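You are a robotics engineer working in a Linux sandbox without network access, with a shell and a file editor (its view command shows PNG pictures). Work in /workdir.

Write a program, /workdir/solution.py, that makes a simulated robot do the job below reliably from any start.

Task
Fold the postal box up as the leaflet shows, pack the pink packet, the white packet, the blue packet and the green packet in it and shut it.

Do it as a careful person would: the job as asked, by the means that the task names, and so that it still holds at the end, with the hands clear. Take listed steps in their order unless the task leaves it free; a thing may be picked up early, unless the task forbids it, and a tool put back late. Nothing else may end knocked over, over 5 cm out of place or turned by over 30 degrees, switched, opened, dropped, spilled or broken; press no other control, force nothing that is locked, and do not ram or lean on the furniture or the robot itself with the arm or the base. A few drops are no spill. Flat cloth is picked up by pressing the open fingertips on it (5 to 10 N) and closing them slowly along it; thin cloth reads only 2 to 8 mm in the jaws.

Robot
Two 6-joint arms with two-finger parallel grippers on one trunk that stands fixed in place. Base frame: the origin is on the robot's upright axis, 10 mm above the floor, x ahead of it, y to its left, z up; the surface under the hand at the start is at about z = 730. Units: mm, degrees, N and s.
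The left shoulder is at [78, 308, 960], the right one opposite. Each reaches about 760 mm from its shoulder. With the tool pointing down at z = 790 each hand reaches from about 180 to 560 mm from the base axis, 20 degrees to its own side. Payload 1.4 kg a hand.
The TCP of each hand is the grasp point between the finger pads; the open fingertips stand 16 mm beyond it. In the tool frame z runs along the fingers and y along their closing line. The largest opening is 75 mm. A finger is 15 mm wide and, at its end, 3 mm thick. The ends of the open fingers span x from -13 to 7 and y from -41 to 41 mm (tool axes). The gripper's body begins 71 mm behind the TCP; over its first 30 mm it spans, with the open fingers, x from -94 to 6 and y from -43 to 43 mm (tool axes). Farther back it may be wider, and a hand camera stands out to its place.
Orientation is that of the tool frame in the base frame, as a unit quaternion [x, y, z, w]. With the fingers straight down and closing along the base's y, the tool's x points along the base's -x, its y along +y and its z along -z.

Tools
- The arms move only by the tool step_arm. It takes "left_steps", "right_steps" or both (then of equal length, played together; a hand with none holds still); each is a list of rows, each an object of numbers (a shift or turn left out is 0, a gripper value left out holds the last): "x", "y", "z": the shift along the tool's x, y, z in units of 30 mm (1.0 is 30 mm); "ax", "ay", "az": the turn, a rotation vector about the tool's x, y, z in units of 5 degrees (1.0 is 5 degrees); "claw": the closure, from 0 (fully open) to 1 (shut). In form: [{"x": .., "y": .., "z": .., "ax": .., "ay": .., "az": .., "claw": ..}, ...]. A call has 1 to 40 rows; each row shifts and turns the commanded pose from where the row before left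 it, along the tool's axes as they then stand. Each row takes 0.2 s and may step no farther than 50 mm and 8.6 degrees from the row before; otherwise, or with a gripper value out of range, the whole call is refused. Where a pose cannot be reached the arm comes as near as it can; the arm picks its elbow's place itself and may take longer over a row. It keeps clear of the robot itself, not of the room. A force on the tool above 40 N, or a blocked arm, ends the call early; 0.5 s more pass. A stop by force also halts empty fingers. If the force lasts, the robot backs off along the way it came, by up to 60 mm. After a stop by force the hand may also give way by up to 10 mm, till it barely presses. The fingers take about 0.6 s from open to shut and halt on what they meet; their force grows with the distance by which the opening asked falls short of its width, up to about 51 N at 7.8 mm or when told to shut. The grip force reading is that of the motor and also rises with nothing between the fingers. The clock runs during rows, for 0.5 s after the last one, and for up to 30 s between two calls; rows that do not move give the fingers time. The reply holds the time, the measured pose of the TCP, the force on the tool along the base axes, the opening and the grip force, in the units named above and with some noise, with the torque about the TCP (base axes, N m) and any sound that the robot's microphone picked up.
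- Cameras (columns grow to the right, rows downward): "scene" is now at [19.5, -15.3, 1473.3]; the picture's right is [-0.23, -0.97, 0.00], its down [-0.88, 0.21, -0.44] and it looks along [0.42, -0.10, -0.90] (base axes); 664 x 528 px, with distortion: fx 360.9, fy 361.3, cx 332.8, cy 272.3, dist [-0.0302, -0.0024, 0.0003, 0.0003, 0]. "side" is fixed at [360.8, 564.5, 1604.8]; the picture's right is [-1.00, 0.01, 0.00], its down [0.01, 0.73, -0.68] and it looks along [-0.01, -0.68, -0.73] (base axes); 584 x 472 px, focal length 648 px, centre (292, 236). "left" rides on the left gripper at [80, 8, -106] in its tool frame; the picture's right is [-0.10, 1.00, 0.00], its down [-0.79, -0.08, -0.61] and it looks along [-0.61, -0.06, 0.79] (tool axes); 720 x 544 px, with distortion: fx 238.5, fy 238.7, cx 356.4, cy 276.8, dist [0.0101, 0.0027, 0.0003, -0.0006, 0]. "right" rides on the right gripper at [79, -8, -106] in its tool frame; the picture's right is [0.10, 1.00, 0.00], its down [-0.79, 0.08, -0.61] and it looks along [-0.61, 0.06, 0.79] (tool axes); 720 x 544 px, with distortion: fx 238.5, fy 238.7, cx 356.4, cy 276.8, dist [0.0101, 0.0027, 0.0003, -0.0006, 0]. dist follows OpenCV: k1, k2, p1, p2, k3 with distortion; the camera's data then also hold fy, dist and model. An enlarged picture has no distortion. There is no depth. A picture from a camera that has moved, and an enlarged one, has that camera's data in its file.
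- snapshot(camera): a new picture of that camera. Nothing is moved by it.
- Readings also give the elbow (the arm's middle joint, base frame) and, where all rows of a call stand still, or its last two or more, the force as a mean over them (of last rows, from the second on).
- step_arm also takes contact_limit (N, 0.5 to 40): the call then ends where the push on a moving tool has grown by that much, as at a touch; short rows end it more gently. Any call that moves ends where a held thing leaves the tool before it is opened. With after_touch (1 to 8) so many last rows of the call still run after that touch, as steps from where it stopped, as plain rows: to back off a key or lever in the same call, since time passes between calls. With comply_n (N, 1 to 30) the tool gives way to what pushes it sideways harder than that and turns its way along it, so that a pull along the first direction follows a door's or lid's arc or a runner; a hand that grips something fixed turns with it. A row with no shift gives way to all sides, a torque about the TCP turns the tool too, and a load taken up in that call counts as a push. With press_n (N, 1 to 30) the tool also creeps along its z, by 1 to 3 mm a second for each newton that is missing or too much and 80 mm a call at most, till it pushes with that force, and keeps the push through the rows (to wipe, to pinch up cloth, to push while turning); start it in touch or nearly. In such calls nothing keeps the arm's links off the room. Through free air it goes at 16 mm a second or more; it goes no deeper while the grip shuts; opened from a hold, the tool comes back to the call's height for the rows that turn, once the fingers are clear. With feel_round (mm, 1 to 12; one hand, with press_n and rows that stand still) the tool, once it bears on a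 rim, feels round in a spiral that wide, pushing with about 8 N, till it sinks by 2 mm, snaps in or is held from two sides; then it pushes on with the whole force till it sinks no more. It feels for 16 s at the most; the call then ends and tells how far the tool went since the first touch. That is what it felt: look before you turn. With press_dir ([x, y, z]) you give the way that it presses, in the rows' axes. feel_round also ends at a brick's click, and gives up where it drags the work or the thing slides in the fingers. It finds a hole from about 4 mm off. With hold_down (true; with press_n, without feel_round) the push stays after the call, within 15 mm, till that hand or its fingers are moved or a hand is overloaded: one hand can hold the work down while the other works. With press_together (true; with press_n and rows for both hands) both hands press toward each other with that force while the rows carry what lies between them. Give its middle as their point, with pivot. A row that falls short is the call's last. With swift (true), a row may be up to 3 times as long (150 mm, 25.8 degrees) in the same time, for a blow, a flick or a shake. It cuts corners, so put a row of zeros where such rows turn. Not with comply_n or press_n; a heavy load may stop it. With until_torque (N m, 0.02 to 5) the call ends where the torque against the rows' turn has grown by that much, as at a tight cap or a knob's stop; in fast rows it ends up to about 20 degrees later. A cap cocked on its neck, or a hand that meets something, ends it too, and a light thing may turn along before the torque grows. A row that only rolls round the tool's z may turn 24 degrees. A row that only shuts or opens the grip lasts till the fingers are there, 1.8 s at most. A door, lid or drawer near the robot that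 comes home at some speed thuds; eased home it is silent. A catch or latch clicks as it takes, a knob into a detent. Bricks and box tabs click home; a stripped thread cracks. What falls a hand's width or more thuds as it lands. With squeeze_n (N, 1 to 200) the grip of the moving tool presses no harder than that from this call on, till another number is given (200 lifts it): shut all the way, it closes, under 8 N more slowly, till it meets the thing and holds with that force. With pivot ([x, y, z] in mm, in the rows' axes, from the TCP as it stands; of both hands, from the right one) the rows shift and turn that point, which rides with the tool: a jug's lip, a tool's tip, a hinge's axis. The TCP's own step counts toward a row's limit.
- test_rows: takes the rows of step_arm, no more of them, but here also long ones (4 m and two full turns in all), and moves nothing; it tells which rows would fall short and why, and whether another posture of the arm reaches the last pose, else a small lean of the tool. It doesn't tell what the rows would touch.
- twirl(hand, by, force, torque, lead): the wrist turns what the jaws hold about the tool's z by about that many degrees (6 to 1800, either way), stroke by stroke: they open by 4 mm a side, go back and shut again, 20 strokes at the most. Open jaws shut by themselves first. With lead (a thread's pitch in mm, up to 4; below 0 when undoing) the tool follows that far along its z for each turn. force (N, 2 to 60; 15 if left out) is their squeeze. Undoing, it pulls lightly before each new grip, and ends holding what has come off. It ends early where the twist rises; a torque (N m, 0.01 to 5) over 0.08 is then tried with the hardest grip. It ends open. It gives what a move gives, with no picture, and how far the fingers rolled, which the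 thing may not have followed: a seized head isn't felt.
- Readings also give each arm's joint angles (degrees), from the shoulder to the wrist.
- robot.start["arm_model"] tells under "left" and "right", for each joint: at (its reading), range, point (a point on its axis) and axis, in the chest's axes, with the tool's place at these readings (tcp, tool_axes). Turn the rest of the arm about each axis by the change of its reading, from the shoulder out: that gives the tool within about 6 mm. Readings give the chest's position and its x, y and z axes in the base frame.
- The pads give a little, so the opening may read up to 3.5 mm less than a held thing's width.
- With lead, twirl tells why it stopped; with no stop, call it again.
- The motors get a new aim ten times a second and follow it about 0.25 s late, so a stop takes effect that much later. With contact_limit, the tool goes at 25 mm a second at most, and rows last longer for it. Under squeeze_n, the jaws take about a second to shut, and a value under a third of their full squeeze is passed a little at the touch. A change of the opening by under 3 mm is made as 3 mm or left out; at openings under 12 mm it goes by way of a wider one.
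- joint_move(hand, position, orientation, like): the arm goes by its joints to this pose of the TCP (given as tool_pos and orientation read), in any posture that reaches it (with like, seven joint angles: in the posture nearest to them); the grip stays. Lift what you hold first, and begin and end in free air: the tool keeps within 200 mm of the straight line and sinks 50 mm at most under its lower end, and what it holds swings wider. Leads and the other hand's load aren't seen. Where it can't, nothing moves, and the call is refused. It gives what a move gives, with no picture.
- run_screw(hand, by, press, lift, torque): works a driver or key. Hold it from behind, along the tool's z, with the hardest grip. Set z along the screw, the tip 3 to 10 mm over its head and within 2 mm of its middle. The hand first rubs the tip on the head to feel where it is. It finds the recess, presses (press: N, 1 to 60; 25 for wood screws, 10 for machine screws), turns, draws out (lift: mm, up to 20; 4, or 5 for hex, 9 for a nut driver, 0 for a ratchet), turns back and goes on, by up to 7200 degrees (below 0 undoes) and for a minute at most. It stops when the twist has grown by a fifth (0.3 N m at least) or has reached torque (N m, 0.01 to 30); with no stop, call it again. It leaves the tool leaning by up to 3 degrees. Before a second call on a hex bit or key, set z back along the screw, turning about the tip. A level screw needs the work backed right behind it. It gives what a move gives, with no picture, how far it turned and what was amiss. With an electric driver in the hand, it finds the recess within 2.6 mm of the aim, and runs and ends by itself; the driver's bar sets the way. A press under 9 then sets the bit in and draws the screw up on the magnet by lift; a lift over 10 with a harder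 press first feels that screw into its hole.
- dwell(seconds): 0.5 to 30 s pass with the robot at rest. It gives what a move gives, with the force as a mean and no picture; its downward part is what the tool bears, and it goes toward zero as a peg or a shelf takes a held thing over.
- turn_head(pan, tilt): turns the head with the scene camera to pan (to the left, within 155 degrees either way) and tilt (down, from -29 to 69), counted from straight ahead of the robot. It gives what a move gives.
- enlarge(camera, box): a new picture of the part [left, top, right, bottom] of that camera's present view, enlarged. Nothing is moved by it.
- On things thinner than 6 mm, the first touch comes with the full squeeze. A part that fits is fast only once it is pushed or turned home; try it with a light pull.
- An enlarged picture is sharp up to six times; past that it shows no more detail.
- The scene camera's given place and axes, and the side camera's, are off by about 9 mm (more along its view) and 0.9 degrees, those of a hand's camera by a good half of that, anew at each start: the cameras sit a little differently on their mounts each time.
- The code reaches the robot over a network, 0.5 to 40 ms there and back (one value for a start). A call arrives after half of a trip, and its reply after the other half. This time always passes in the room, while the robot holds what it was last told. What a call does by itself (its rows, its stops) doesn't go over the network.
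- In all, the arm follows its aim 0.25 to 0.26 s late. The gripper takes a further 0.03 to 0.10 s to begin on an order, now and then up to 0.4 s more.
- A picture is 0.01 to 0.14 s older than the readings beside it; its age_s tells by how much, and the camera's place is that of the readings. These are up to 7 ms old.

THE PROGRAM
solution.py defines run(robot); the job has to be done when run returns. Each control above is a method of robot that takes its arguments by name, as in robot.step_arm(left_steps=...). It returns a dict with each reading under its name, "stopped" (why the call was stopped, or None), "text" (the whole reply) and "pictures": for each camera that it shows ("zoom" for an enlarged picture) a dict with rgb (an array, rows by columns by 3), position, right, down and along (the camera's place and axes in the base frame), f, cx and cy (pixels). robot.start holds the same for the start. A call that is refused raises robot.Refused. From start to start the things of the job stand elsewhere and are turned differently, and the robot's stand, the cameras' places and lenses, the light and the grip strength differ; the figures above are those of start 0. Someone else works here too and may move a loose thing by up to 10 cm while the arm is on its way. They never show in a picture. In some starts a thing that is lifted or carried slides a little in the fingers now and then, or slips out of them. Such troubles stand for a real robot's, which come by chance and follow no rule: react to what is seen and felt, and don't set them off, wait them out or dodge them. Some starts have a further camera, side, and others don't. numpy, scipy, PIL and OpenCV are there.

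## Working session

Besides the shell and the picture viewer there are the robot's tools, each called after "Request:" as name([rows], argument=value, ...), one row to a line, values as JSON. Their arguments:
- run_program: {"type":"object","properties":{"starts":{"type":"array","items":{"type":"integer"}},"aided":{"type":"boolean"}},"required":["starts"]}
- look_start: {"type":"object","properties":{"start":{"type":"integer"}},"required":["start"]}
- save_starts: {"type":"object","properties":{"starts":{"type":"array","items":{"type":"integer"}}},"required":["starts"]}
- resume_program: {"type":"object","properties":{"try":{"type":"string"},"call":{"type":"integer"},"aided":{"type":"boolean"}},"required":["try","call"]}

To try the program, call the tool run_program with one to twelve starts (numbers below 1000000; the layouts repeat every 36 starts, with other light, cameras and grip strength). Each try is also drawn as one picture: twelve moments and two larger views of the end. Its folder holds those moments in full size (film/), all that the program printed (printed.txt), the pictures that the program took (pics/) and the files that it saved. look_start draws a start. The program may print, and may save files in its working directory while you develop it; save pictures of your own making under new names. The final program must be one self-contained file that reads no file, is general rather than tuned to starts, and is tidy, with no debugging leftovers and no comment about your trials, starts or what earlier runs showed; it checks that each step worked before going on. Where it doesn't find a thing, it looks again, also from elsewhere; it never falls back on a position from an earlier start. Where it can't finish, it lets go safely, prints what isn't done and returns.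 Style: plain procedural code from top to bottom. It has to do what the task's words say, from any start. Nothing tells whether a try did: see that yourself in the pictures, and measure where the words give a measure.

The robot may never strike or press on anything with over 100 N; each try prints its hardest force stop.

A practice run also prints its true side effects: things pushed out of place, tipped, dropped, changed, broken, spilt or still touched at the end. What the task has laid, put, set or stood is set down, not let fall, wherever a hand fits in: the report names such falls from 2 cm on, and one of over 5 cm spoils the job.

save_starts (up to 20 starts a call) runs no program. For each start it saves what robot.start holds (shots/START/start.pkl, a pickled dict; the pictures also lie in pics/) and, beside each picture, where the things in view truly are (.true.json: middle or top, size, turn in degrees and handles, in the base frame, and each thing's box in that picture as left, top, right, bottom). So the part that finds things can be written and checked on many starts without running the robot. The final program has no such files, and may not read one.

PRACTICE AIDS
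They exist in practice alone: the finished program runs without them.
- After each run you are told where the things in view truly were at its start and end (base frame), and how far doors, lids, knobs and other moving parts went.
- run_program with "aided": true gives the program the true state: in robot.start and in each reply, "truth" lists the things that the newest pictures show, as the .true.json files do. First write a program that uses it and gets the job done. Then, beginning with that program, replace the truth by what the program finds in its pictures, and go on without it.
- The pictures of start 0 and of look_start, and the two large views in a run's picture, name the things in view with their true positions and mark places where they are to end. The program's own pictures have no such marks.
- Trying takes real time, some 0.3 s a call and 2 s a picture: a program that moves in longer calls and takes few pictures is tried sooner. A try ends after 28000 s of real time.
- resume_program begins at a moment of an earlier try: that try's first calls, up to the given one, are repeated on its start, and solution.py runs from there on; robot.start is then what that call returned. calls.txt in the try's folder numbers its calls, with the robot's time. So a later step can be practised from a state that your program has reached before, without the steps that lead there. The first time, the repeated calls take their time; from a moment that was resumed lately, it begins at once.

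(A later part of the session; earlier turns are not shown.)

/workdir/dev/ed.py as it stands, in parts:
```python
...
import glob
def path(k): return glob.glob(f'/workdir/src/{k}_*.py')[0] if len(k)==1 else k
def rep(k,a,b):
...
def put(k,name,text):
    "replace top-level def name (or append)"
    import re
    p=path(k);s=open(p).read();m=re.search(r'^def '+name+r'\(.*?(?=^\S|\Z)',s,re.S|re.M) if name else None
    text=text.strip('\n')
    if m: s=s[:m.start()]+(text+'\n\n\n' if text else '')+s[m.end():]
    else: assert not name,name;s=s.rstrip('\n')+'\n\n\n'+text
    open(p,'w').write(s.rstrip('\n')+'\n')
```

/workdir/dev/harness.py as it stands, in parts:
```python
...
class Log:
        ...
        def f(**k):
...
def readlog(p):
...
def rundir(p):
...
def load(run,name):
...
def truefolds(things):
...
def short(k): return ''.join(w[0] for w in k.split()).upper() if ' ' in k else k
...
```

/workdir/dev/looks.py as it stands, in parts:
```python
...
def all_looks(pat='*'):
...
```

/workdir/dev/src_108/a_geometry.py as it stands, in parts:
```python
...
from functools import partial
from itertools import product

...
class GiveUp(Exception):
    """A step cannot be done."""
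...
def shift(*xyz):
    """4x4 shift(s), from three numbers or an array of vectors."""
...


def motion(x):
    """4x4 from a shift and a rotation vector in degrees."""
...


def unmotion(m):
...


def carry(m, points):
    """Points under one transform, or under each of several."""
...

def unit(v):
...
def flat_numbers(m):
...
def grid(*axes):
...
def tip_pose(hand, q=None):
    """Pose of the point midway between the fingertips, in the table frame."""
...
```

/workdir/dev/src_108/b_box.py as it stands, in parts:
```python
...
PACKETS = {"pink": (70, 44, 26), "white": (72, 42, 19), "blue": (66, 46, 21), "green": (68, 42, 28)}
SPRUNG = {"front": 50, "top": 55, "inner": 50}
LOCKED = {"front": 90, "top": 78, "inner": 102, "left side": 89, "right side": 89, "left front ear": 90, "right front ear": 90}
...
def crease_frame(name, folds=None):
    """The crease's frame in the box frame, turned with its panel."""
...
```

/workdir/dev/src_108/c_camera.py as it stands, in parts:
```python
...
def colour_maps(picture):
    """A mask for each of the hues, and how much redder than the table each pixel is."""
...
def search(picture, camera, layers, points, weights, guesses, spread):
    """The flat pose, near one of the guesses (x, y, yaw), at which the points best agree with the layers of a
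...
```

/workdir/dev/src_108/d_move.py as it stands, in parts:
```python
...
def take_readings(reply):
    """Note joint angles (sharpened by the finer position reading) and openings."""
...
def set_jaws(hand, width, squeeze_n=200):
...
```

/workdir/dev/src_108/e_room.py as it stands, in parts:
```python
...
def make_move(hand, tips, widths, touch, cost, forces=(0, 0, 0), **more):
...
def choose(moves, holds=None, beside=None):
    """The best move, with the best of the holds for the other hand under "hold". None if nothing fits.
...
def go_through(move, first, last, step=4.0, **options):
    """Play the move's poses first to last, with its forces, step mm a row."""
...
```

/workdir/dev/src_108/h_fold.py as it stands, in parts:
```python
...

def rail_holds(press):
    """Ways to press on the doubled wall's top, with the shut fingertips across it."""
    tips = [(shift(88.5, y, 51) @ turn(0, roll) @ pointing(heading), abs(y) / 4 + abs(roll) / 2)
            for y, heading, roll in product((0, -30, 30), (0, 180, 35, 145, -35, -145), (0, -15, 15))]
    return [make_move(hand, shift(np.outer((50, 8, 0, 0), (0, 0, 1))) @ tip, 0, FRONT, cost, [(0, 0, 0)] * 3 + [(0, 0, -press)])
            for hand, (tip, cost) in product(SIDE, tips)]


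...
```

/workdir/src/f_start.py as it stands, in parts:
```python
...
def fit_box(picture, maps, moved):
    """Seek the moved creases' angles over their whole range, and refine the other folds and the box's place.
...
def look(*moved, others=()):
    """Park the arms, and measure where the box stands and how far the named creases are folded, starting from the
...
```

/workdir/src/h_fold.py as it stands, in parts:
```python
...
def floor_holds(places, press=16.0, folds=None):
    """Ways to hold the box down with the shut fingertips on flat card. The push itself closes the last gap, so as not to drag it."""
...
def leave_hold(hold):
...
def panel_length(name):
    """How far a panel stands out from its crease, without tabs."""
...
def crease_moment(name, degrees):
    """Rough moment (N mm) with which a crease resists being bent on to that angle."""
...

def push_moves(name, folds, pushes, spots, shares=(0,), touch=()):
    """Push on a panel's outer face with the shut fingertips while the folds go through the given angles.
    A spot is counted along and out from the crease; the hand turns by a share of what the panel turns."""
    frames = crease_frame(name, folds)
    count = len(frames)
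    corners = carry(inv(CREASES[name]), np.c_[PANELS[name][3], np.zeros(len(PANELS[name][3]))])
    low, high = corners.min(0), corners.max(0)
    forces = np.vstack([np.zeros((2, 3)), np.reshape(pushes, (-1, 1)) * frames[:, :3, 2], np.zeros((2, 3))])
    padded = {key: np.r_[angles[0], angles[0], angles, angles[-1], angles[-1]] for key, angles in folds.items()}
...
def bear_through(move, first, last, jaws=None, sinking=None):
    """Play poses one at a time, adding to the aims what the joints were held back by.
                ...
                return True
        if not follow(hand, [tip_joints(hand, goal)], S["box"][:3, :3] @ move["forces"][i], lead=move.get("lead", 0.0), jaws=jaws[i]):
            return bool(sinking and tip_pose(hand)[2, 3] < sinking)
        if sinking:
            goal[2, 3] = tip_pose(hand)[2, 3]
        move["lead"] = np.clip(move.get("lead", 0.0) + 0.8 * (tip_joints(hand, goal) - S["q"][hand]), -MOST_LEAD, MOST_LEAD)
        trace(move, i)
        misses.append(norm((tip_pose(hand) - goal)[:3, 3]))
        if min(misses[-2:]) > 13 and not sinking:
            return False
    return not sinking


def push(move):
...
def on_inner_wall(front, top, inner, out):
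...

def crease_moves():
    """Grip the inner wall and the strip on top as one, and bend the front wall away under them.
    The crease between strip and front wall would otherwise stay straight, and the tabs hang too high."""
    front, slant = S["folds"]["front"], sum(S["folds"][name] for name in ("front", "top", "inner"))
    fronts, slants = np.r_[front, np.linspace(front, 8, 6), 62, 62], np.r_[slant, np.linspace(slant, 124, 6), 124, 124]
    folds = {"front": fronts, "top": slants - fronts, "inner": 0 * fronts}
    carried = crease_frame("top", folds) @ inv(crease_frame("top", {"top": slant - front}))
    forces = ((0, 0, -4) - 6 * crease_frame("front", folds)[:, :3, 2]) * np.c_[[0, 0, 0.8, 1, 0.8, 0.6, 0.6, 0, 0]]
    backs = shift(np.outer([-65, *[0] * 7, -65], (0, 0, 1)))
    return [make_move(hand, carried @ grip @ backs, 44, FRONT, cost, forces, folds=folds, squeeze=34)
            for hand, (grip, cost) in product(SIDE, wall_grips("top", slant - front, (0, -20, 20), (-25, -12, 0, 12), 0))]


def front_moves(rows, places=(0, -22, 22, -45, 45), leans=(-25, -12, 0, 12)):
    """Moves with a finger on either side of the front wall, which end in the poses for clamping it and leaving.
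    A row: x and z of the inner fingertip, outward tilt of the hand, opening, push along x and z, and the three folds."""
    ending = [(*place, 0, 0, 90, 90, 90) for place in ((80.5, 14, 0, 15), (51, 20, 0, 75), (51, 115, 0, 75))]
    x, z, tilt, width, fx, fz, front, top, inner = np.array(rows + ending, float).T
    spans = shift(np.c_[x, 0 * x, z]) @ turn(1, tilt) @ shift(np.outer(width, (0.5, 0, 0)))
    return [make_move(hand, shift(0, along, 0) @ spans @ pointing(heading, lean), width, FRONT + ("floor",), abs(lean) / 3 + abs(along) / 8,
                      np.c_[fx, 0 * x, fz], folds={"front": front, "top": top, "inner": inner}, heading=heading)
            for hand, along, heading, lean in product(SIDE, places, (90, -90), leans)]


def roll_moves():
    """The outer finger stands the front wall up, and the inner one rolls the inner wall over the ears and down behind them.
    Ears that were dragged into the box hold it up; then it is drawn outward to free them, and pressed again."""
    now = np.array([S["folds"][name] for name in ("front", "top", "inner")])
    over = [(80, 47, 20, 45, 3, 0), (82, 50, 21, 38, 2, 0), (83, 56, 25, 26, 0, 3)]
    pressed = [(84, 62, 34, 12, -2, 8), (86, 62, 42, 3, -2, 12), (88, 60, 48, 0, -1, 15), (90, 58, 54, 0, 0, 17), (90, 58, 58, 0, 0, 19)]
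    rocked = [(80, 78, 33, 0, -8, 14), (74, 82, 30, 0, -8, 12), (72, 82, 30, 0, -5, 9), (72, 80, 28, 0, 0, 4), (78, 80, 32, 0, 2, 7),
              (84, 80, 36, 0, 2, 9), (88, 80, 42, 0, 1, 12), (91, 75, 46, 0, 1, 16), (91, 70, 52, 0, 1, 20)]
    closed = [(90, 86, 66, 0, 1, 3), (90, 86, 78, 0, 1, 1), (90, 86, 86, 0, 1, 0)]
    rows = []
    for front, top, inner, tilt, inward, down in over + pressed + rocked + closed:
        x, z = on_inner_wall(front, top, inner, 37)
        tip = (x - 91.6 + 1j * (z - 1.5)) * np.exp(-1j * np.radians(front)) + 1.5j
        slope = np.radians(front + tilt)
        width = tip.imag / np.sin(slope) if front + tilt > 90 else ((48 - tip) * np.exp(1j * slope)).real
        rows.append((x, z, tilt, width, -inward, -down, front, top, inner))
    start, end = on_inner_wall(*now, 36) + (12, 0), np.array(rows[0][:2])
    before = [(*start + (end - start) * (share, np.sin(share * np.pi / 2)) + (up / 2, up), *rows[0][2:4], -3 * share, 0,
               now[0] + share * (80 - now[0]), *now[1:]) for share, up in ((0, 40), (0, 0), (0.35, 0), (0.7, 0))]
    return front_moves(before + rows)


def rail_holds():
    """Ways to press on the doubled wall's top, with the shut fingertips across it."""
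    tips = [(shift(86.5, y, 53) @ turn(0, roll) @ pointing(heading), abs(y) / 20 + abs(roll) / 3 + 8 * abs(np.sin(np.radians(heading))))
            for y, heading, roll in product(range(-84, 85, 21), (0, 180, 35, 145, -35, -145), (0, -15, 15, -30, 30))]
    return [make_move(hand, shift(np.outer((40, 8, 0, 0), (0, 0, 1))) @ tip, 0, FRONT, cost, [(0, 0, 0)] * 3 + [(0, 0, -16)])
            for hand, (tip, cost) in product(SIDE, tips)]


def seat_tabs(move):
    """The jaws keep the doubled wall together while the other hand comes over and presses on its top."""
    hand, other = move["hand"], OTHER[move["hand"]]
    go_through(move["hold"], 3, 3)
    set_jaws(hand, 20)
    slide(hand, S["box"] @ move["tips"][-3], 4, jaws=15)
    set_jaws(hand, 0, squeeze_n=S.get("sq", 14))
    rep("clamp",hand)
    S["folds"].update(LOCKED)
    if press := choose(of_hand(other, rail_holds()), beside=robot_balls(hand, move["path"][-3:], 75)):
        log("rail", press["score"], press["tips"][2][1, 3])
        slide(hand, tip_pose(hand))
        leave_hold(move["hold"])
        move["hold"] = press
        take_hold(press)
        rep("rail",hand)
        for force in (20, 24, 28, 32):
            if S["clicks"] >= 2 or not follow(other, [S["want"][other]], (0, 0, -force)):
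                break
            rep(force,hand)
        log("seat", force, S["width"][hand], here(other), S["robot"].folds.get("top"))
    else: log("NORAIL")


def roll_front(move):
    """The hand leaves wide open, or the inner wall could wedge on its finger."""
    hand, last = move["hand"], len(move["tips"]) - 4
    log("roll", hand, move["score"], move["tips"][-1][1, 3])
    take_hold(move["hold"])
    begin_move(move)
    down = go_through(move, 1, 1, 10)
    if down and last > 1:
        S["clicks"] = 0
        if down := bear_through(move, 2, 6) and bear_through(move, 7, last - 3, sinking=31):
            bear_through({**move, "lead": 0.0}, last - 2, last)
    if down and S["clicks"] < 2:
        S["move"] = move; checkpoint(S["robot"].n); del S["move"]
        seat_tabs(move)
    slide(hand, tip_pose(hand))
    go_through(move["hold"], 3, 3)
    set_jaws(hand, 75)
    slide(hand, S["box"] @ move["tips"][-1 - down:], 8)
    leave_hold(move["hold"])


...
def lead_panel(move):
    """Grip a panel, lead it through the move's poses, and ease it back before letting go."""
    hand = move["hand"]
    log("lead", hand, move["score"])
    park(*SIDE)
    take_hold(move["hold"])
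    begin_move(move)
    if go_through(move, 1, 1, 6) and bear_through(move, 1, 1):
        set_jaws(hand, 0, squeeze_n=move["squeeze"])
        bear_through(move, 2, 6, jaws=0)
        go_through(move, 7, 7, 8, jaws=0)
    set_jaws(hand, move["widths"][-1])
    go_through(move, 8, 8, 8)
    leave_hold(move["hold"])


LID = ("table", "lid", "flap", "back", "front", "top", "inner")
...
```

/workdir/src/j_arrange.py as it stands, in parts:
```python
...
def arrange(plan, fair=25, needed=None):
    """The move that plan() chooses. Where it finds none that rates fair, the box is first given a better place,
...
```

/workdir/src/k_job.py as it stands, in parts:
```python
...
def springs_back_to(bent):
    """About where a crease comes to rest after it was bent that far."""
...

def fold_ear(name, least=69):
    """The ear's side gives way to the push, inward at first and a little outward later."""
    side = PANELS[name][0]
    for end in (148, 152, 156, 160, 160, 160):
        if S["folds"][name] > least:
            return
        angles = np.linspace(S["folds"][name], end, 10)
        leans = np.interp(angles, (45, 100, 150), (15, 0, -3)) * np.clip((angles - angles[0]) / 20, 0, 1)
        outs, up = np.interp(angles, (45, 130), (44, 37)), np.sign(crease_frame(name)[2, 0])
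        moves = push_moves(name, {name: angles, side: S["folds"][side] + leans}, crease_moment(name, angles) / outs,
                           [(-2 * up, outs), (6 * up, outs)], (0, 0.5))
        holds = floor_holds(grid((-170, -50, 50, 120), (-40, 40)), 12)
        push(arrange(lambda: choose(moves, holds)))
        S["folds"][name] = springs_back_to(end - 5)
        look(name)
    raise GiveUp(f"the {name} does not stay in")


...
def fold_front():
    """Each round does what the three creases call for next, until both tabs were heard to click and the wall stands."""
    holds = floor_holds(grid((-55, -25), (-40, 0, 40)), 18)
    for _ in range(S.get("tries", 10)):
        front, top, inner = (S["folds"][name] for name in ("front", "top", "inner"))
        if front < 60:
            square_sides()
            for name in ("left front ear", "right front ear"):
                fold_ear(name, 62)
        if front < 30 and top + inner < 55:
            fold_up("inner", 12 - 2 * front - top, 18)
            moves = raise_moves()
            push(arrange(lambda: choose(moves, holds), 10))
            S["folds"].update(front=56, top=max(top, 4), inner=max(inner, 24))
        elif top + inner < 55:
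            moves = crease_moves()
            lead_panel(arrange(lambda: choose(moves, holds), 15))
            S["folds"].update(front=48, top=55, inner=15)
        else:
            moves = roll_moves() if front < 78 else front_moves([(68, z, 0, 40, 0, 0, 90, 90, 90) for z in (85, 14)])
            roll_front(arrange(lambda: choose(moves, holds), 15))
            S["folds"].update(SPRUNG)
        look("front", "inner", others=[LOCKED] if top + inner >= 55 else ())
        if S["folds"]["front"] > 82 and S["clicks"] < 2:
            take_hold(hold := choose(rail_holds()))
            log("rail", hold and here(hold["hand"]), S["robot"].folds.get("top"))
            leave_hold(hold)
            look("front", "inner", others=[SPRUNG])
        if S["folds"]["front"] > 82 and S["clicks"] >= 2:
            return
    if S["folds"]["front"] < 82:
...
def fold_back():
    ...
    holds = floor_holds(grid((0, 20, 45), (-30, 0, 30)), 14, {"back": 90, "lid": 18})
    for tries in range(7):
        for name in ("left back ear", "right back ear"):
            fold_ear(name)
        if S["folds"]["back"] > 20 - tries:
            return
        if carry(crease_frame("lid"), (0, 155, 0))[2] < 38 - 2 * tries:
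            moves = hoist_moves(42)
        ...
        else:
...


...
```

```bash
cd /workdir/dev && cat > q_.py <<'EOF'
from t_pk import *
import re
for s in sys.argv[2:]:
    r=(sys.argv[1],s);d=rundir(r);o=open(d+'/o.txt').read();m=re.search(r'\[(\d+)\] roll (\w+)',o)
    load(r,m[1]);h=m[2];a=int(m[1]);b=int(re.search(r'\[(\d+)\] look',o[m.end():])[1])
    out=[]
    for n,c,k,rp in readlog(r):
        if a<n<b and h+'_steps' in k:
            take_readings(rp);f=truefolds(rp.get('truth') or []);T=inv(S['box'])@tip_pose(h)
            if 'front' in f and 'top' in f and 'inner' in f:
                p=(T@(0,np.sign(-T[0,1])*S['width'][h]/2,0,1))
                out.append(f"{f['front']:.0f},{f['top']:.0f},{f['inner']:.0f} t{np.degrees(np.arctan2(-T[0,2],-T[2,2])):.0f} x{p[0]:.0f} z{p[2]:.0f} w{S['width'][h]:.0f}")
    print(r,' | '.join(out[5:36]))
EOF
python3 q_.py 108 114 116 112
```

```text
('108', '114') 77,51,18 t46 x69 z80 w48 | 83,51,19 t38 x61 z77 w48 | 83,56,24 t25 x61 z69 w46 | 84,56,25 t26 x60 z67 w45 | 78,74,30 t10 x63 z55 w46 | 80,75,45 t2 x60 z43 w45 | 87,87,51 t0 x50 z6 w43 | 90,96,62 t-0 x66 z9 w27 | 90,70,106 t1 x73 z17 w20 | 90,70,106 t1 x73 z20 w20 | 90,70,106 t0 x76 z22 w15 | 90,70,106 t1 x77 z17 w15 | 90,70,106 t1 x74 z16 w20 | 90,70,106 t0 x79 z11 w15 | 90,71,110 t-14 x81 z13 w17 | 90,71,109 t-14 x79 z7 w17 | 90,75,104 t-7 x81 z9 w15 | 90,75,104 t-5 x80 z3 w15 | 90,75,104 t-5 x79 z8 w15 | 90,75,104 t-6 x79 z8 w20 | 90,75,104 t-1 x82 z9 w15 | 90,76,104 t-14 x82 z11 w17 | 90,77,104 t-14 x79 z5 w17 | 90,77,102 t-6 x81 z9 w15 | 90,77,102 t-5 x80 z3 w15 | 90,77,102 t-5 x80 z7 w15 | 90,77,102 t-5 x79 z7 w20 | 90,77,102 t-1 x82 z9 w15 | 90,78,102 t-14 x83 z10 w17 | 90,78,102 t-13 x80 z4 w17 | 90,78,101 t-6 x82 z9 w15
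('108', '116') 82,52,18 t38 x63 z73 w46 | 83,57,22 t26 x60 z67 w46 | 83,57,22 t26 x59 z66 w46 | 77,72,28 t10 x63 z55 w44 | 80,81,35 t2 x59 z42 w44 | 87,54,83 t-0 x55 z3 w38 | 88,24,117 t-0 x62 z5 w33 | 88,22,120 t-0 x63 z6 w33 | 88,21,121 t-0 x63 z6 w32 | 88,20,122 t-0 x64 z4 w32 | 90,65,115 t-11 x83 z7 w15 | 90,65,115 t-15 x83 z15 w16 | 90,66,114 t-14 x77 z3 w17 | 90,66,114 t-10 x81 z5 w14 | 90,66,113 t-4 x81 z1 w14 | 90,66,110 t-4 x80 z4 w14 | 89,66,106 t-4 x77 z5 w20 | 89,66,106 t0 x78 z5 w16 | 90,68,112 t-15 x82 z7 w17 | 90,68,112 t-14 x80 z2 w17 | 90,68,112 t-10 x84 z5 w14 | 90,68,112 t-5 x83 z1 w14 | 90,68,112 t-5 x82 z4 w14 | 89,68,104 t-4 x77 z5 w20 | 89,68,104 t1 x79 z5 w15 | 90,69,111 t-14 x82 z6 w17 | 90,69,111 t-13 x80 z2 w17 | 90,69,111 t-11 x82 z5 w15 | 90,70,110 t-5 x83 z1 w14 | 90,70,110 t-5 x83 z4 w14 | 90,69,106 t-4 x80 z4 w20
('108', '112') 81,60,13 t38 x62 z75 w49 | 84,64,16 t26 x59 z67 w46 | 84,64,16 t26 x59 z67 w46 | 83,72,20 t10 x60 z59 w46 | 79,86,26 t2 x60 z47 w43 | 88,96,40 t-1 x54 z23 w43 | 89,97,60 t0 x66 z15 w26 | 88,76,89 t1 x73 z16 w20 | 88,74,90 t0 x71 z18 w20 | 89,73,98 t0 x76 z19 w14 | 89,73,98 t1 x75 z20 w14 | 89,73,99 t1 x74 z19 w14 | 88,74,90 t1 x70 z18 w20 | 89,71,103 t1 x77 z14 w16 | 90,70,110 t-15 x78 z16 w16 | 90,75,105 t-14 x77 z11 w16 | 90,79,100 t-6 x75 z9 w15 | 90,79,100 t-4 x78 z2 w15 | 90,79,100 t-4 x77 z7 w15 | 90,79,100 t-4 x77 z8 w15 | 90,79,100 t-7 x66 z8 w75 | 90,79,100 t-0 x52 z110 w75 | 90,79,100 t-13 x473 z323 w75
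```

```bash
cd /workdir/dev && cat > t_roll.py <<'EOF'
from t_pk import *
import re
for d in sorted(sum((glob.glob(f'/workdir/runs/{p}*') for p in sys.argv[1:]),[])):
    r=tuple(d.split('/')[-1].split('_start'))
    if not os.path.exists(d+'/o.txt'): continue
    o=open(d+'/o.txt').read();L=None
    for m in list(re.finditer(r'\[(\d+)\] roll (\w+)',o))[:3]:
        if not os.path.exists(f'{d}/ck_{m[1]}.pkl'): continue
        load(r,m[1]);h=m[2];a=int(m[1]);e=re.search(r'\[(\d+)\] (look|seat)',o[m.end():]);b=int(e[1]) if e else a+40;L=L or readlog(r)
        out=[];zs=[]
        for n,c,k,rp in L:
            if a<n<b and h+'_steps' in k:
                take_readings(rp);f=truefolds(rp.get('truth') or []);T=inv(S['box'])@tip_pose(h)
                p=(T@(0,np.sign(-T[0,1])*S['width'][h]/2,0,1));zs.append(p[2])
                out.append(','.join(f"{f.get(x,np.nan):.0f}" for x in ('front','top','inner'))+f" z{p[2]:.0f} w{S['width'][h]:.0f}")
        i=next((i for i,z in enumerate(zs) if z<31),len(zs));s=re.findall(r'seat \S+ \S+ (\d+)',o[m.end():].split('look')[0])
        print(*r,i,' | '.join(out[i-1:i+3]),*s)
EOF
python3 t_roll.py 09 10
```

```text
090 37 19 51,nan,25 z303 w32
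090 37 19 52,nan,26 z302 w32
090 37 17 52,45,26 z300 w33
090 62 19 46,52,33 z287 w32
090 62 12 91,45,59 z46 w34 | 89,91,70 z8 w25 | 90,70,106 z10 w16 | 90,70,106 z10 w16
095 40 28 52,54,24 z311 w37
095 40 28 54,55,24 z311 w37
095 40 28 54,55,24 z312 w37
095 46 28 51,57,15 z311 w39
095 46 28 53,57,15 z311 w39
095 46 28 53,57,15 z312 w38
098 41 14 84,77,45 z35 w43 | 89,96,62 z6 w26 | 90,70,108 z7 w16 | 90,70,108 z9 w16
098 48 12 78,76,42 z41 w43 | 91,91,34 z26 w43 | 90,98,51 z25 w24 | 90,98,51 z23 w24
098 48 11 84,50,60 z46 w43 | 87,64,66 z27 w43 | 90,76,78 z21 w24 | 89,78,90 z21 w16
098 48 11 84,48,63 z45 w46 | 87,57,71 z31 w43 | 90,63,86 z26 w25 | 89,72,97 z25 w15
103 57 11 82,76,47 z39 w45 | 88,94,38 z7 w43 | 85,73,59 z7 w43 | 85,73,59 z7 w43
103 60 13 84,72,52 z37 w43 | 87,70,66 z9 w41 | 87,70,66 z9 w41 | 87,70,66 z9 w41
103 60 11 85,67,55 z40 w44 | 86,74,56 z6 w44 | 88,26,112 z9 w35 | 88,24,114 z9 w35
103 72 10 2,-1,18 z37 w46 | 0,-2,15 z10 w43 | 2,-2,18 z20 w25 | 2,-2,18 z18 w17
103 72 10 2,-0,18 z40 w46 | 0,-3,11 z10 w43 | 2,-2,18 z21 w25 | 2,-2,18 z13 w16
103 72 10 2,0,22 z35 w46 | 2,0,22 z23 w25 | 2,-0,19 z19 w16 | 2,-0,18 z23 w10
103 76 11 82,78,44 z41 w42 | 88,95,44 z6 w42 | 90,95,64 z8 w27 | 89,74,95 z9 w17
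103 76 11 82,53,80 z33 w43 | 90,68,89 z22 w24 | 90,72,100 z22 w14 | 89,72,98 z22 w15
103 76 10 75,45,68 z53 w46 | 84,52,84 z28 w43 | 89,67,94 z14 w25 | 90,71,101 z14 w16
108 110 11 82,77,46 z39 w43 | 87,88,44 z4 w43 | 88,77,82 z5 w26 | 88,77,82 z6 w26 77 79
108 112 11 79,86,26 z47 w43 | 88,96,40 z23 w43 | 89,97,60 z15 w26 | 88,76,89 z16 w20 79
108 114 11 80,75,45 z43 w45 | 87,87,51 z6 w43 | 90,96,62 z9 w27 | 90,70,106 z17 w20 74 76 77 79
108 116 11 80,81,35 z42 w44 | 87,54,83 z3 w38 | 88,24,117 z5 w33 | 88,22,120 z6 w33 66 68 69 68
108 116 11 82,47,76 z40 w43 | 86,52,83 z14 w43 | 89,56,104 z11 w25 | 89,62,104 z13 w20 68 68 68 69
108 116 10 78,41,65 z52 w45 | 83,44,84 z23 w44 | 88,56,97 z19 w27 | 88,58,97 z16 w27 68 69 69 66
108 117 28 55,nan,27 z302 w75
108 117 12 91,26,90 z40 w43 | 91,27,96 z30 w43 | 90,8,119 z27 w39 | 90,8,121 z26 w38 57 59 56 59
108 117 10 82,31,71 z55 w46 | 88,39,92 z28 w43 | 90,40,110 z24 w28 | 90,50,114 z19 w20 54 59 57 59
108 121 10 83,64,42 z52 w46 | 86,83,47 z31 w43 | 89,97,55 z21 w27 | 89,92,68 z20 w21 76 79
108 122 12 83,74,51 z36 w43 | 87,79,59 z7 w42 | 87,79,59 z5 w42 | 89,91,69 z7 w27 73 78 79
```

```bash
cd /workdir && grep -n "def " src/c_camera.py src/f_start.py | cut -d: -f3 | cut -c5-60 | tr '\n' ' '; sed -n '/^def fit_folds/,$p' src/c_camera.py; sed -n '/^def look(/,/^def [a-z_]*(/p' src/f_start.py; cat dev/t_folds.py
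```

```text
stated_pose(picture) to_pixels(picture, points) sample(image, pixels) colour_maps(picture) free_edges(poses) trace_rim(picture, maps, poses, edges, reach) rim_errors(picture, poses, traced) fit_view(picture, view, reaches=(40, 30, 20, 12, 8, 5, 4 edge_map(picture, maps) likeness(picture, card, edges, poses) hand_camera(hand, q, cal=None) fit_arm(hand, sights) def errors(x) search(picture, camera, layers, points, weights, guesses search_box(picture, maps, guesses) search_packet(picture, camera, maps, name) search_leaflet(picture, maps) wake(robot) scene_picture() camera_pose(camera) box_picture() find_blank() find_leaflet() map_table(leaflet, picture) view_poses(hand) calibrate(hand) plausible(folds) fit_box(picture, maps, moved) def misfit(values, names) def seek(bounds, crowd, rounds) def near(**spreads) look(*moved, others=()) spot_packets(camera, names, least=0.5) look_at_packets() def look(*moved, others=()):
    """Park the arms, and measure where the box stands and how far the named creases are folded, starting from the
    folds expected, those last seen and any others given. A box that is not where it was left is sought in the whole view."""
    park(*SIDE)
    guesses = [S["folds"]]
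    for folds in ({**S["folds"], **some} for some in (*others, S["seen"])):
        if all(max(abs(folds[name] - guess[name]) for name in folds) > 15 for guess in guesses):
            guesses.append(folds)
    for far in (60, 120, 200):
        picture = box_picture()
        true_look(picture, moved, [])
        maps, fits = colour_maps(picture), []
        for S["folds"] in guesses:
            fits.append(fit_box(picture, maps, moved))
        _, box, S["folds"] = max(fits, key=lambda fit: fit[0])
        S["seen"] = dict(S["folds"])
        shift_box(box)
        in_sight = np.mean(outline_at(S["box"])[0, :, 0] > HIDDEN_UP_TO)
        agreement = search_box(picture, maps, flat_numbers(S["box"])[None])[1] / max(in_sight, 0.45)
        after_look(agreement, 1)
        if agreement > 0.7:
            return
        picture = scene_picture()
        around = grid(np.arange(-far, far + 1, 20), np.arange(-far, far + 1, 20), np.arange(-40, 41, 10))
        shift_box(search_box(picture, colour_maps(picture), flat_numbers(S["box"]) + around)[0])
    if agreement < 0.35:
        raise GiveUp("the box is not to be made out")


def spot_packets(camera, names, least=0.5):
exec(open('/workdir/dev/harness.py').read())
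sys.path.insert(0,'/workdir/dev')
from looks import all_looks
L=sum([all_looks(p) for p in sys.argv[1].split(',')],[])
errs={};t0=time.time()
for i,d in enumerate(L):
    S.update(scene=d['scene'],box=d['box'],folds=dict(d['folds']));p=d['picture'];maps=colour_maps(p)
    moved=[m for m in d['moved'] if m!='top']
    S['packets']={};fits=[]
    for o in [{}]+([LOCKED,SPRUNG] if 'front' in moved and d['folds']['inner']>30 else []):
        S['folds']={**d['folds'],**o};fits.append(fit_box(p,maps,moved))
    _,S['box'],S['folds']=max(fits,key=lambda f:f[0])
    for k,v in zip('xyw',flat_numbers(inv(d['truebox'])@S['box'])): errs.setdefault(k,[]).append(v)
    tr=dict(d['true']);f=dict(S['folds'])
    for x in (tr,f): x['inner']=x.get('inner',0)+x.pop('top',0)
    for k in tr:
        if tr[k]>1 or f[k]>1 or k in moved: errs.setdefault(short(k)+'*'*(k in moved),[]).append(f[k]-tr[k])
    bad=[k for k in tr if abs(f[k]-tr[k])>4 and not ("front ear" in k and tr["front"]>85)]
    if bad: print(i,d['run'],d['n'],' '.join(f"{short(k)}{'*'*(k in moved)} {d['folds'][k]:.0f}>{f[k]:.0f}/{tr[k]:.0f}" for k in bad))
print({k:f'{np.mean(v):.1f}±{np.std(v):.1f}' for k,v in errs.items()},(time.time()-t0)/len(L))
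```

```bash
cd /workdir && sed -n '/^def plausible(/,/^def look(/p' src/f_start.py; sed -n '/^def likeness(/,/^def hand_camera(/p' src/c_camera.py; cd dev; cat > q_.py <<'EOF'
from t_pk import *
sys.path.insert(0,'/workdir/dev')
from looks import all_looks
S['packets']={}
for d in all_looks('108*')+all_looks('103*'):
    if 'front' in d['moved'] and abs(d['folds']['top']-55)<.1 and abs(d['folds']['inner']-15)<.1:
        p=d['picture'];maps=colour_maps(p);out=[]
        for o in ({'front':36,'top':52,'inner':17},{'front':47,'top':3,'inner':19}):
            S.update(scene=d['scene'],box=d['box'],folds={**d['folds'],**o});sc,_,f=fit_box(p,maps,d['moved']);out.append(f"{sc:.1f} {f['front']:.0f},{f['top']:.0f},{f['inner']:.0f}")
        print(d['run'],d['n'],[round(d['true'][k]) for k in('front','top','inner')],out)
EOF
python3 q_.py
```

```text
def plausible(folds):
    """What hardly shows follows from the rest: the strip on top of the front wall takes its usual share of its
    two creases' sum, and the front wall only stands upright when it is locked over the ears."""
    if folds["front"] > 78:
        return {**folds, **LOCKED, "front": folds["front"]}
    both = np.clip(folds["top"] + folds["inner"], 0, 125)
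    top = np.interp(both, (0, 22, 62, 85, 180), (0, 2, 45, 52, 78))
    return {**folds, "top": top, "inner": both - top}


def fit_box(picture, maps, moved):
    """Seek the moved creases' angles over their whole range, and refine the other folds and the box's place.
    Gives the likeness reached, the box's pose and the folds."""
    box = search_box(picture, maps, flat_numbers(S["box"]) + grid((-20, 0, 20), (-20, 0, 20), (-6, 0, 6)))[0]
    card, edges = maps["card"] - maps["table"] - maps["white"], edge_map(picture, maps)
    view, expected = inv(S["scene"]) @ box, S["folds"]
    best = {"x": 0.0, "y": 0.0, "yaw": 0.0, **expected}

    def misfit(values, names):
        state = plausible({**best, **dict(zip(names, values))})
        surprise = np.log1p(np.square([state[name] - angle for name, angle in expected.items()]) / 25).sum()
        return 3 * surprise - likeness(picture, card, edges, pose_stack(view @ flat_pose(state["x"], state["y"], state["yaw"]), state))

    def seek(bounds, crowd, rounds):
        start = [np.clip(best[name], low + 0.01, high - 0.01) for name, (low, high) in bounds.items()]
        found = differential_evolution(misfit, list(bounds.values()), (list(bounds),), "randtobest1bin", rounds, crowd, tol=0,
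                                       mutation=(0.4, 0.9), recombination=0.9, seed=0, polish=False, x0=start)
        best.update(zip(bounds, found.x))
        return found.x - start

    def near(**spreads):
        return {name: (best[name] - spread, best[name] + spread) for name, spread in spreads.items()}

    for far in (20, 8, 5):
        seek(near(x=far, y=far / 2, yaw=far / 6), 5, 13)
        for name, angle in expected.items():
            if angle > 3 and name not in (*moved, "top"):
                best[name] = min(angle + np.arange(-15, 16, 1.5), key=lambda value: misfit([value], [name]))
        if moved:
            seek({name: np.subtract((0, 115), best["top"]) if name == "inner" else (0, 96 if "ear" in name else 112) for name in moved}, 30, 2 + 3 * min(len(moved), 2) ** 2)
        if norm(seek(near(x=6, y=3, yaw=1, **dict.fromkeys(moved, 12)), 4, 10 + 8 * len(moved))[:2]) < 1.5:
            break
    return -misfit((), ()), box @ flat_pose(best["x"], best["y"], best["yaw"]), plausible({name: max(best[name], 0) for name in expected})


def look(*moved, others=()):
def likeness(picture, card, edges, poses):
    """How well panels at those poses (camera frame) match a picture: by the card they cover and the edges they show."""
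    cover = np.zeros(card.shape, np.uint8)
    for pose, outline in zip(poses, OUTLINES):
        layers = np.int32(16 * to_pixels(picture, carry(pose, outline)))
        cv2.polylines(cv2.fillPoly(cover, layers[:1], 1, shift=4), layers, True, 1, shift=4)
    frames = poses[EDGE_PANEL[CUT]] @ EDGES[CUT]
    frames = frames[(panel_hits(poses, frames[:, :3, 3]) > 0.996).all(0)]
    lines = cv2.morphologyEx(cover, cv2.MORPH_GRADIENT, None)
    cv2.polylines(lines, np.int32(16 * to_pixels(picture, carry(frames, [(-2, 0, 0), (2, 0, 0)]))), False, 1, 2, shift=4)
    return sum(weight * cv2.mean(values, mask)[0] * cv2.countNonZero(mask) for values, mask, weight in ((card, cover, 0.15), (edges, lines, 0.4)))


def hand_camera(hand, q, cal=None):
108_start110 596 [35, 52, 22] ['20535.4 32,50,28', '20480.8 34,49,26']
108_start112 567 [38, 53, 11] ['17950.1 33,49,25', '17943.0 35,48,24']
108_start114 547 [45, 45, 15] ['17596.0 43,45,18', '17578.7 44,44,17']
108_start116 598 [34, 48, 15] ['19411.4 34,46,19', '19417.2 33,46,20']
108_start117 478 [51, 5, 18] ['21484.9 49,34,18', '21505.1 48,7,20']
108_start121 603 [36, 51, 22] ['17217.7 34,50,28', '17180.9 37,49,25']
108_start122 589 [39, 51, 15] ['20718.5 36,48,24', '20714.4 37,48,23']
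103_start57 711 [37, 54, 11] ['13723.0 34,48,23', '13719.1 33,47,23']
103_start60 646 [30, 54, 19] ['14939.9 29,49,27', '14922.1 25,50,29']
103_start72 633 [3, -2, 18] ['10603.4 31,46,20', '10548.5 48,3,20']
103_start76 610 [44, 42, 17] ['15606.0 44,44,17', '15605.6 44,43,17']
```

```bash
cd /workdir/dev && cat > e_.py <<'EOF'
from ed import *
import re
old=open('src_108/h_fold.py').read()
def was(n): return re.search(r'^def '+n+r'\(.*?(?=^\S|\Z)',old,re.S|re.M)[0]
for n in ('front_moves','seat_tabs','roll_front','rail_holds'): put('h',n,was(n))
rep('h','def rail_holds(press):','def rail_holds():')
rep('h','FRONT, cost, [(0, 0, 0)] * 3 + [(0, 0, -press)])','FRONT, cost, [(0, 0, 0)] * 3 + [(0, 0, -21)])')
rep('h','''        x, z = on_inner_wall(front, top, inner, 37)
''','''        x, z = on_inner_wall(front, top, inner, 37 if down < 15 else 28)
''')
rep('h','''then it is drawn outward to free them, and pressed again."""''','''then it is drawn outward to free them, and pressed again.
    The hardest pushes come with narrower jaws, so that the wall's edge cannot wedge on a finger that has dropped past it."""''')
rep('h','def crease_moves():','def crease_moves(depth):')
rep('h','np.linspace(slant, 124, 6), 124, 124]','np.linspace(slant, S.get("sl",124), 6), 124, 124]')
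rep('h','(-25, -12, 0, 12), 0))]','(-25, -12, 0, 12), depth))]')
rep('h','folds=folds, squeeze=34)','folds=folds, squeeze=34, slack=35)')
rep('h','if min(misses[-2:]) > 13 and','if min(misses[-2:]) > move.get("slack", 13) and')
EOF
python3 e_.py; grep -n "rail" src_108/k_job.py
cat > q_.py <<'EOF'
from t_pk import *
import re
for d in sorted(glob.glob('/workdir/runs/108*')+glob.glob('/workdir/runs/103*')):
    r=tuple(d.split('/')[-1].split('_start'));o=open(d+'/o.txt').read();m=re.search(r'\[(\d+)\] lead',o)
    if not m or not os.path.exists(f'{d}/ck_{m[1]}.pkl'): continue
    load(r,m[1]);out=[]
    for S['sl'] in (124,130,136,142):
        mv=choose(crease_moves(0),floor_holds(grid((-55, -25), (-40, 0, 40)), 18));out.append(mv and (mv['hand'][0],round(mv['score']),round(mv['spare'])))
    print(r,flat_numbers(S['box']).round(),out)
EOF
python3 q_.py
```

```text
109:            take_hold(hold := choose(rail_holds(18)))
110:            log("rail", hold and here(hold["hand"]), S["robot"].folds.get("top"))
('103', '57') [ 445. -171.   49.] [('l', 30, 12), ('l', 29, 11), ('l', 21, 13), None]
('103', '60') [390. -67.  54.] [('l', 31, 12), ('l', 30, 13), ('l', 22, 16), None]
('103', '72') [ 339. -157.   54.] [('l', 38, 22), ('l', 20, 17), None, None]
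('103', '76') [ 391. -179.   61.] [('l', 27, 14), ('l', 15, 13), None, None]
('108', '110') [ 429. -109.   48.] [('l', 33, 15), ('l', 34, 17), ('l', 27, 16), None]
('108', '112') [ 393. -168.   55.] [('l', 31, 13), ('l', 25, 11), None, None]
('108', '114') [ 394. -147.   54.] [('l', 30, 12), ('l', 28, 11), None, None]
('108', '116') [409. -49.  67.] [('l', 18, 28), ('l', 18, 27), ('l', 18, 19), ('l', 9, 5)]
('108', '117') [402.  10.  77.] [('l', 33, 16), ('l', 20, 17), ('l', 21, 17), ('l', 21, 5)]
('108', '121') [ 393. -149.   42.] [('l', 32, 14), ('l', 32, 15), ('l', 24, 16), None]
('108', '122') [409. -47.  72.] [('l', 32, 15), ('l', 21, 16), None, None]
```

```bash
cd /workdir/dev && cat > t_back.py <<'EOF'
from t_pk import *
import re
for d in sorted(sum((glob.glob(f'/workdir/runs/{p}*') for p in sys.argv[1:]),[])):
    r=tuple(d.split('/')[-1].split('_start'))
    if not os.path.exists(d+'/o.txt'): continue
    o=open(d+'/o.txt').read();m=re.search(r'\[(\d+)\] DONE 6',o)
    if not m: continue
    e=re.search(r'\[(\d+)\] (DONE 7|GIVEUP)',o);a=int(m[1]);b=min(int(e[1]) if e else 1e9,a+110);f={};out=[];last=None
    for n,c,k,rp in readlog(r):
        f.update(truefolds(rp.get('truth') or []))
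        if a<=n<=b:
            v=np.array([f.get(x,np.nan) for x in ('back','lid','left back ear','right back ear','left side','right side')])
            if last is None or np.abs(v-last).max()>11 or n==b: out.append(','.join(f'{x:.0f}' for x in v));last=v
    print(*r,' | '.join(out[:8]))
EOF
python3 t_back.py 098 10
```

```text
098 48 -0,0,81,81,89,90 | 0,11,81,81,89,90 | 41,12,84,81,88,89 | 43,0,82,81,88,89 | 13,-1,82,82,88,89 | 13,10,82,82,88,88 | 29,13,82,82,89,88 | 29,-2,82,82,89,88
103 60 2,-1,79,82,82,82 | 2,11,79,82,82,82 | 2,-1,79,82,82,82 | 13,-1,79,82,82,82 | 12,11,79,82,81,82 | 29,14,80,82,80,81 | 29,-2,80,82,80,81 | 29,-2,80,82,80,81
103 76 -0,0,82,79,89,91 | 15,11,82,79,89,90 | 27,19,82,79,89,88 | 11,5,82,79,89,89 | 26,15,83,80,89,88 | 47,18,83,80,89,89 | 59,18,83,80,89,89 | 71,18,83,80,89,89
108 110 -0,0,79,79,89,90 | 0,11,79,79,89,90 | 0,24,79,80,88,89 | 0,11,79,80,88,88 | 7,31,80,80,89,88 | 7,44,80,81,89,88 | 7,58,80,81,88,88 | 7,77,80,81,88,88
108 112 -0,0,79,80,89,91 | 0,14,79,81,89,89 | 0,28,79,82,89,89 | 0,8,79,82,89,89 | 8,28,80,82,89,89 | 62,29,80,87,89,89 | 74,29,80,88,89,89 | 25,28,81,82,89,89
108 116 -0,0,80,79,89,89 | 0,14,80,80,89,88 | 0,28,80,81,88,88 | 0,9,80,80,88,88 | 8,28,81,80,88,88 | 8,41,81,80,88,88 | 8,54,82,80,88,88 | 8,67,82,80,88,88
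108 121 -0,0,84,83,89,91 | 0,11,84,83,89,91 | 42,11,84,83,89,90 | 42,-0,84,83,89,90 | 13,-1,84,84,89,90 | 26,4,85,84,89,90 | 42,10,85,84,89,90 | 54,11,85,84,89,90
108 122 -0,0,79,81,89,91 | 15,11,79,81,89,90 | 36,19,79,81,88,89 | 10,6,79,81,88,89 | 10,18,80,81,88,89 | 65,26,80,87,88,88 | 82,25,80,89,88,88 | 25,24,81,81,88,88
```

```bash
cd /workdir/dev && cat > e_.py <<'EOF'
from ed import *
rep('h','np.linspace(front, 8, 6), 62, 62], np.r_[slant, np.linspace(slant, S.get("sl",124), 6), 124, 124]','np.linspace(front, 5, 6), 62, 62], np.r_[slant, np.linspace(slant, 128, 6), 124, 124]')
put('h','push_moves','''
def push_moves(name, folds, pushes, spots, shares=(0,), touch=(), strict=0.0):
    """Push on a panel's outer face with the shut fingertips while the folds go through the given angles.
    A spot is counted along and out from the crease; the hand turns by a share of what the panel turns.
    Strict is the cost of each mm along the crease by which the fingers meet the panel off that spot."""
    frames = crease_frame(name, folds)
    count = len(frames)
    corners = carry(inv(CREASES[name]), np.c_[PANELS[name][3], np.zeros(len(PANELS[name][3]))])
    low, high = corners.min(0), corners.max(0)
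    forces = np.vstack([np.zeros((2, 3)), np.reshape(pushes, (-1, 1)) * frames[:, :3, 2], np.zeros((2, 3))])
    padded = {key: np.r_[angles[0], angles[0], angles, angles[-1], angles[-1]] for key, angles in folds.items()}
    moves = []
    for share, spot in product(shares, spots):
        spins = [motion(np.r_[0, 0, 0, share * unmotion(frame @ inv(frames[count // 2]))[3:]]) for frame in frames]
        lies = np.array(spins) @ LIES[:, None]
        lies = lies[lies[:, :, 2, 2].max(1) < 0]
        x, y, z = np.moveaxis(np.swapaxes(frames[:, :3, :3], 1, 2) @ lies[..., :3, :3] @ FINGER_EDGES.T, -2, 0)
        along, out = (np.reshape(value, (-1, 1)) for value in spot)
        z *= (x + along > low[0]) & (x + along < high[0]) & (y + out > low[1]) & (y + out < high[1])
        off = np.maximum(z.max(-1), 0)
        astray = np.where(z > off[..., None] - 1, np.abs(x), 40).min(-1)
        tips = shift((frames @ shift(0, 0, -CARD / 2))[:, :3, 3] + along * frames[:, :3, 0] + out * frames[:, :3, 1] - off[..., None] * frames[:, :3, 2]) @ lies
        backward = unit(-frames[0, :3, 2] * (1, 1, frames[0, 2, 2] < 0) - 0.5 * tips[:, 0, :3, 2] * (1, 1, 0))
        before = shift((12 + 14 * max(frames[0, 2, 2], 0)) * backward) @ tips[:, 0]
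        after = shift(-15 * frames[-1, :3, 2]) @ tips[:, -1] @ shift(0, 0, -10)
        tips = np.concatenate([np.stack([shift(0, 0, 25) @ before @ shift(0, 0, -25), before], 1), tips,
                               np.stack([after, shift(0, 0, 30) @ after @ shift(0, 0, -25)], 1)], 1)
        sunk = np.maximum(1.5 - (tips[..., 2, :3] @ FINGER_EDGES.T).min(-1) - tips[..., 2, 3], 0)
        tips[..., 2, 3] += sunk
        across = norm(np.cross(tips[..., :3, 2], forces), axis=-1).max(1)
        costs = 1.5 * off.max(1) + 2 * across + 3 * sunk.max(1) + np.abs(spot[0] - spots[0][0]).max() / 15 + (strict * astray).max(1)
        moves += [make_move(hand, tip, 0, ("table", name, *touch), cost, forces, folds=padded, astray=a)
                  for tip, cost, worst, a in zip(tips, costs, off.max(1), astray) if worst < 18 for hand in SIDE]
    return moves


def ear_moves(name, end, strict):
    """The ear's side gives way to the push, inward at first and a little outward later.
    The push begins low down, or the leaning side would wedge the ear's corner on the card beneath."""
    side, angles = PANELS[name][0], np.linspace(S["folds"][name], end, 10)
    leans = np.interp(angles, (45, 100, 150), (9, 0, -3)) * np.clip((angles - angles[0]) / 15, 0, 1)
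    outs, up = np.interp(angles, (45, 130), (panel_length(name) - 11, 37)), np.sign(crease_frame(name)[2, 0])
    spots = [(up * np.interp(angles, (45, 100), (-10, later)), outs) for later in (-2, 6)]
    return push_moves(name, {name: angles, side: S["folds"][side] + leans}, crease_moment(name, angles) / outs, spots, (0, 0.5),
                      strict=strict * (leans > 8))
''')
put('k','fold_ear','''
def fold_ear(name, more=0):
    """A back ear has to go in farther, or its corner wedges the rising wall. An ear that would not start is first pushed half way."""
    least, end = (83, 157) if "back" in name else (71, 148)
    holds = floor_holds(grid((-170, -50, 50, 120), (-40, 40)), 12)
    for tries in range(8):
        if (now := S["folds"][name]) > least + more - 2 * tries:
            return
        moves = ear_moves(name, 95, 1.0) if tries and now < 30 else ear_moves(name, min(end + 4 * tries + max(more, 0), 162), 0.3)
        push(move := arrange(lambda: choose(moves, holds), 20))
        S["folds"][name] = springs_back_to(move["folds"][name].max() - 3)
        look(name)
        if S["folds"][name] < min(now + 10, 65):
            S["shunned"].append((move["hand"], move["path"][3]))
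    raise GiveUp(f"the {name} does not stay in")
''')
rep('k','fold_ear(name, 62)','fold_ear(name, -9)')
rep('k','''            fold_ear(name)
        if S["folds"]["back"] > 20 - tries:
            return
''','''            fold_ear(name, -12 if back > 14 else 3 if lid > back + 15 else -5)
        if back > 20 - tries:
            return
''')
rep('k','''    for tries in range(7):
        for name in ("left back ear"''','''    for tries in range(7):
        back, lid = S["folds"]["back"], S["folds"]["lid"]
        for name in ("left back ear"''')
rep('k','''    for _ in range(S.get("tries", 10)):''','''    depths = cycle((0.5, 3, -1.5))
    for _ in range(S.get("tries", 10)):''')
rep('k','''            moves = crease_moves()
            lead_panel(arrange(lambda: choose(moves, holds), 15))
            S["folds"].update(front=48, top=55, inner=15)
''','''            moves = crease_moves(next(depths))
            if lead_panel(arrange(lambda: choose(moves, holds), 12)):
                S["folds"].update(CREASED)
''')
rep('k','others=[LOCKED] if top + inner >= 55 else ())','others=[LOCKED if top + inner >= 55 else CREASED])')
rep('b','SPRUNG = ','CREASED = {"front": 36, "top": 52, "inner": 18}\nSPRUNG = ')
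rep('h','''    if go_through(move, 1, 1, 6) and bear_through(move, 1, 1):
        set_jaws(hand, 0, squeeze_n=move["squeeze"])
        bear_through(move, 2, 6, jaws=0)''','''    if led := go_through(move, 1, 1, 6) and bear_through(move, 1, 1):
        set_jaws(hand, 0, squeeze_n=move["squeeze"])
        led = bear_through(move, 2, 6, jaws=0) and norm((tip_pose(hand) - S["box"] @ move["tips"][6])[:3, 3]) < 22''')
rep('h','''    go_through(move, 8, 8, 8)
    leave_hold(move["hold"])
''','''    go_through(move, 8, 8, 8)
    leave_hold(move["hold"])
    return led
''')
rep('a','import product','import cycle, product')
EOF
python3 e_.py
cat > q_.py <<'EOF'
from t_pk import *
import re
holds = floor_holds(grid((-170, -50, 50, 120), (-40, 40)), 12)
for d in sorted(glob.glob('/workdir/runs/108*')):
    r=tuple(d.split('/')[-1].split('_start'));o=open(d+'/o.txt').read();out=[]
    for m in list(re.finditer(r'\[(\d+)\] push \w+ (\d+)',o))[:4]:
        if not os.path.exists(f'{d}/ck_{m[1]}.pkl'): continue
        load(r,m[1]);name=next(n for n in ("left front ear", "right front ear", "left back ear", "right back ear") if S['folds'][n]<69)
        s=f'{short(name)} {m[2]}:'
        for st_ in (0,.3,1):
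            mv=choose(ear_moves(name,157 if 'back' in name else 148,st_),holds);s+=f" {mv['hand'][0]}{mv['score']:.0f}/{mv['astray'][1:3].max():.0f}" if mv else ' -'
        out.append(s)
    print(r[1],' | '.join(out))
EOF
python3 q_.py
```

```text
110 LFE 29: r18/25 r11/25 r-6/25 | LFE 30: r22/25 r11/25 r-3/25 | LFE 27: r21/25 r12/31 r-4/25 | RFE 45: l44/2 l44/2 l42/2
112 LFE 38: r37/25 r30/25 r22/1 | RFE 45: l45/1 l45/1 l44/1 | LBE 40: r32/2 r32/2 r30/2 | LFE 39: l46/1 l46/1 l46/1
114 LFE 39: l30/21 l23/21 l7/21 | RFE 45: l46/0 l46/0 l45/0 | LBE 45: r37/1 r37/1 r36/1 | RBE 32: l33/2 l32/2 l31/2
116 LFE 46: l39/7 l37/0 l35/0 | RFE 46: l42/0 l41/0 l38/0 | LBE 44: r36/1 r36/1 r35/1 | RBE 44: r41/1 r41/1 r40/1
117 LFE 27: - - - | RFE 46: l45/1 l45/1 l44/1 | LBE 49: r37/0 r37/0 r37/0 | RBE 36: r19/28 r10/28 r13/1
121 LFE 29: - - - | LFE 32: r16/30 r19/25 r1/25 | LFE 32: r24/31 r15/31 r-0/25 | LFE 32: r24/31 r15/31 r-1/25
122 LFE 27: r0/31 r-9/31 r-31/31 | RFE 45: l45/1 l44/1 l43/1 | LBE 47: r40/0 r40/0 r40/0 | RBE 30: r0/26 r-8/26 r-26/26
135 LFE 31: - - - | LFE 31: - - - | LFE 31: - - - | LFE 31: - - -
```

```bash
cd /workdir/dev && cat > e_.py <<'EOF'
from ed import *
put('h','ear_moves','''
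def ear_moves(name, end, strict):
    """The ear's side gives way to the push, inward at first and a little outward later. The push had better
    begin low down, or the leaning side may wedge the ear's corner on the card beneath."""
    side, angles = PANELS[name][0], np.linspace(S["folds"][name], end, 10)
    leans = np.interp(angles, (45, 100, 150), (S.get("ln",15), 0, -3)) * np.clip((angles - angles[0]) / 20, 0, 1)
    outs, up = np.interp(angles, (45, 130), (45, 37)), np.sign(crease_frame(name)[2, 0])
    spots = [(up * np.interp(angles, (45, 100), heights), outs) for heights in ((-10, -2), (-2, -2), (6, 6))]
    return push_moves(name, {name: angles, side: S["folds"][side] + leans}, crease_moment(name, angles) / outs, spots, (0, 0.5),
                      strict=strict * (np.abs(angles - 25) < 20))
''')
rep('h','astray = np.where(z > off[..., None] - 1, np.abs(x), 40).min(-1)','astray = np.where(z > off[..., None] - 1, np.abs(x + along - np.reshape(spots[0][0], (-1, 1))), 99).min(-1)')
rep('h','meet the panel off that spot.','meet the panel off the first spot.')
EOF
python3 e_.py; sed -i 's/for st_ in (0,.3,1):/for S["ln"] in (9,12,15):/; s/,st_),holds/,.3),holds/; s/\[:4\]:/[:1]:/' q_.py; python3 q_.py
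```

```text
110 LFE 29: r22/29 r22/30 r23/28
112 LFE 38: r33/0 r32/22 r32/19
114 LFE 39: l30/29 l31/29 l31/29
116 LFE 46: l42/4 l42/4 l42/5
117 LFE 27: r21/29 r21/29 r21/30
121 LFE 29: r20/29 r21/28 r21/28
122 LFE 27: r22/28 r22/28 r22/28
135 LFE 31: r24/28 r24/27 r25/27
```

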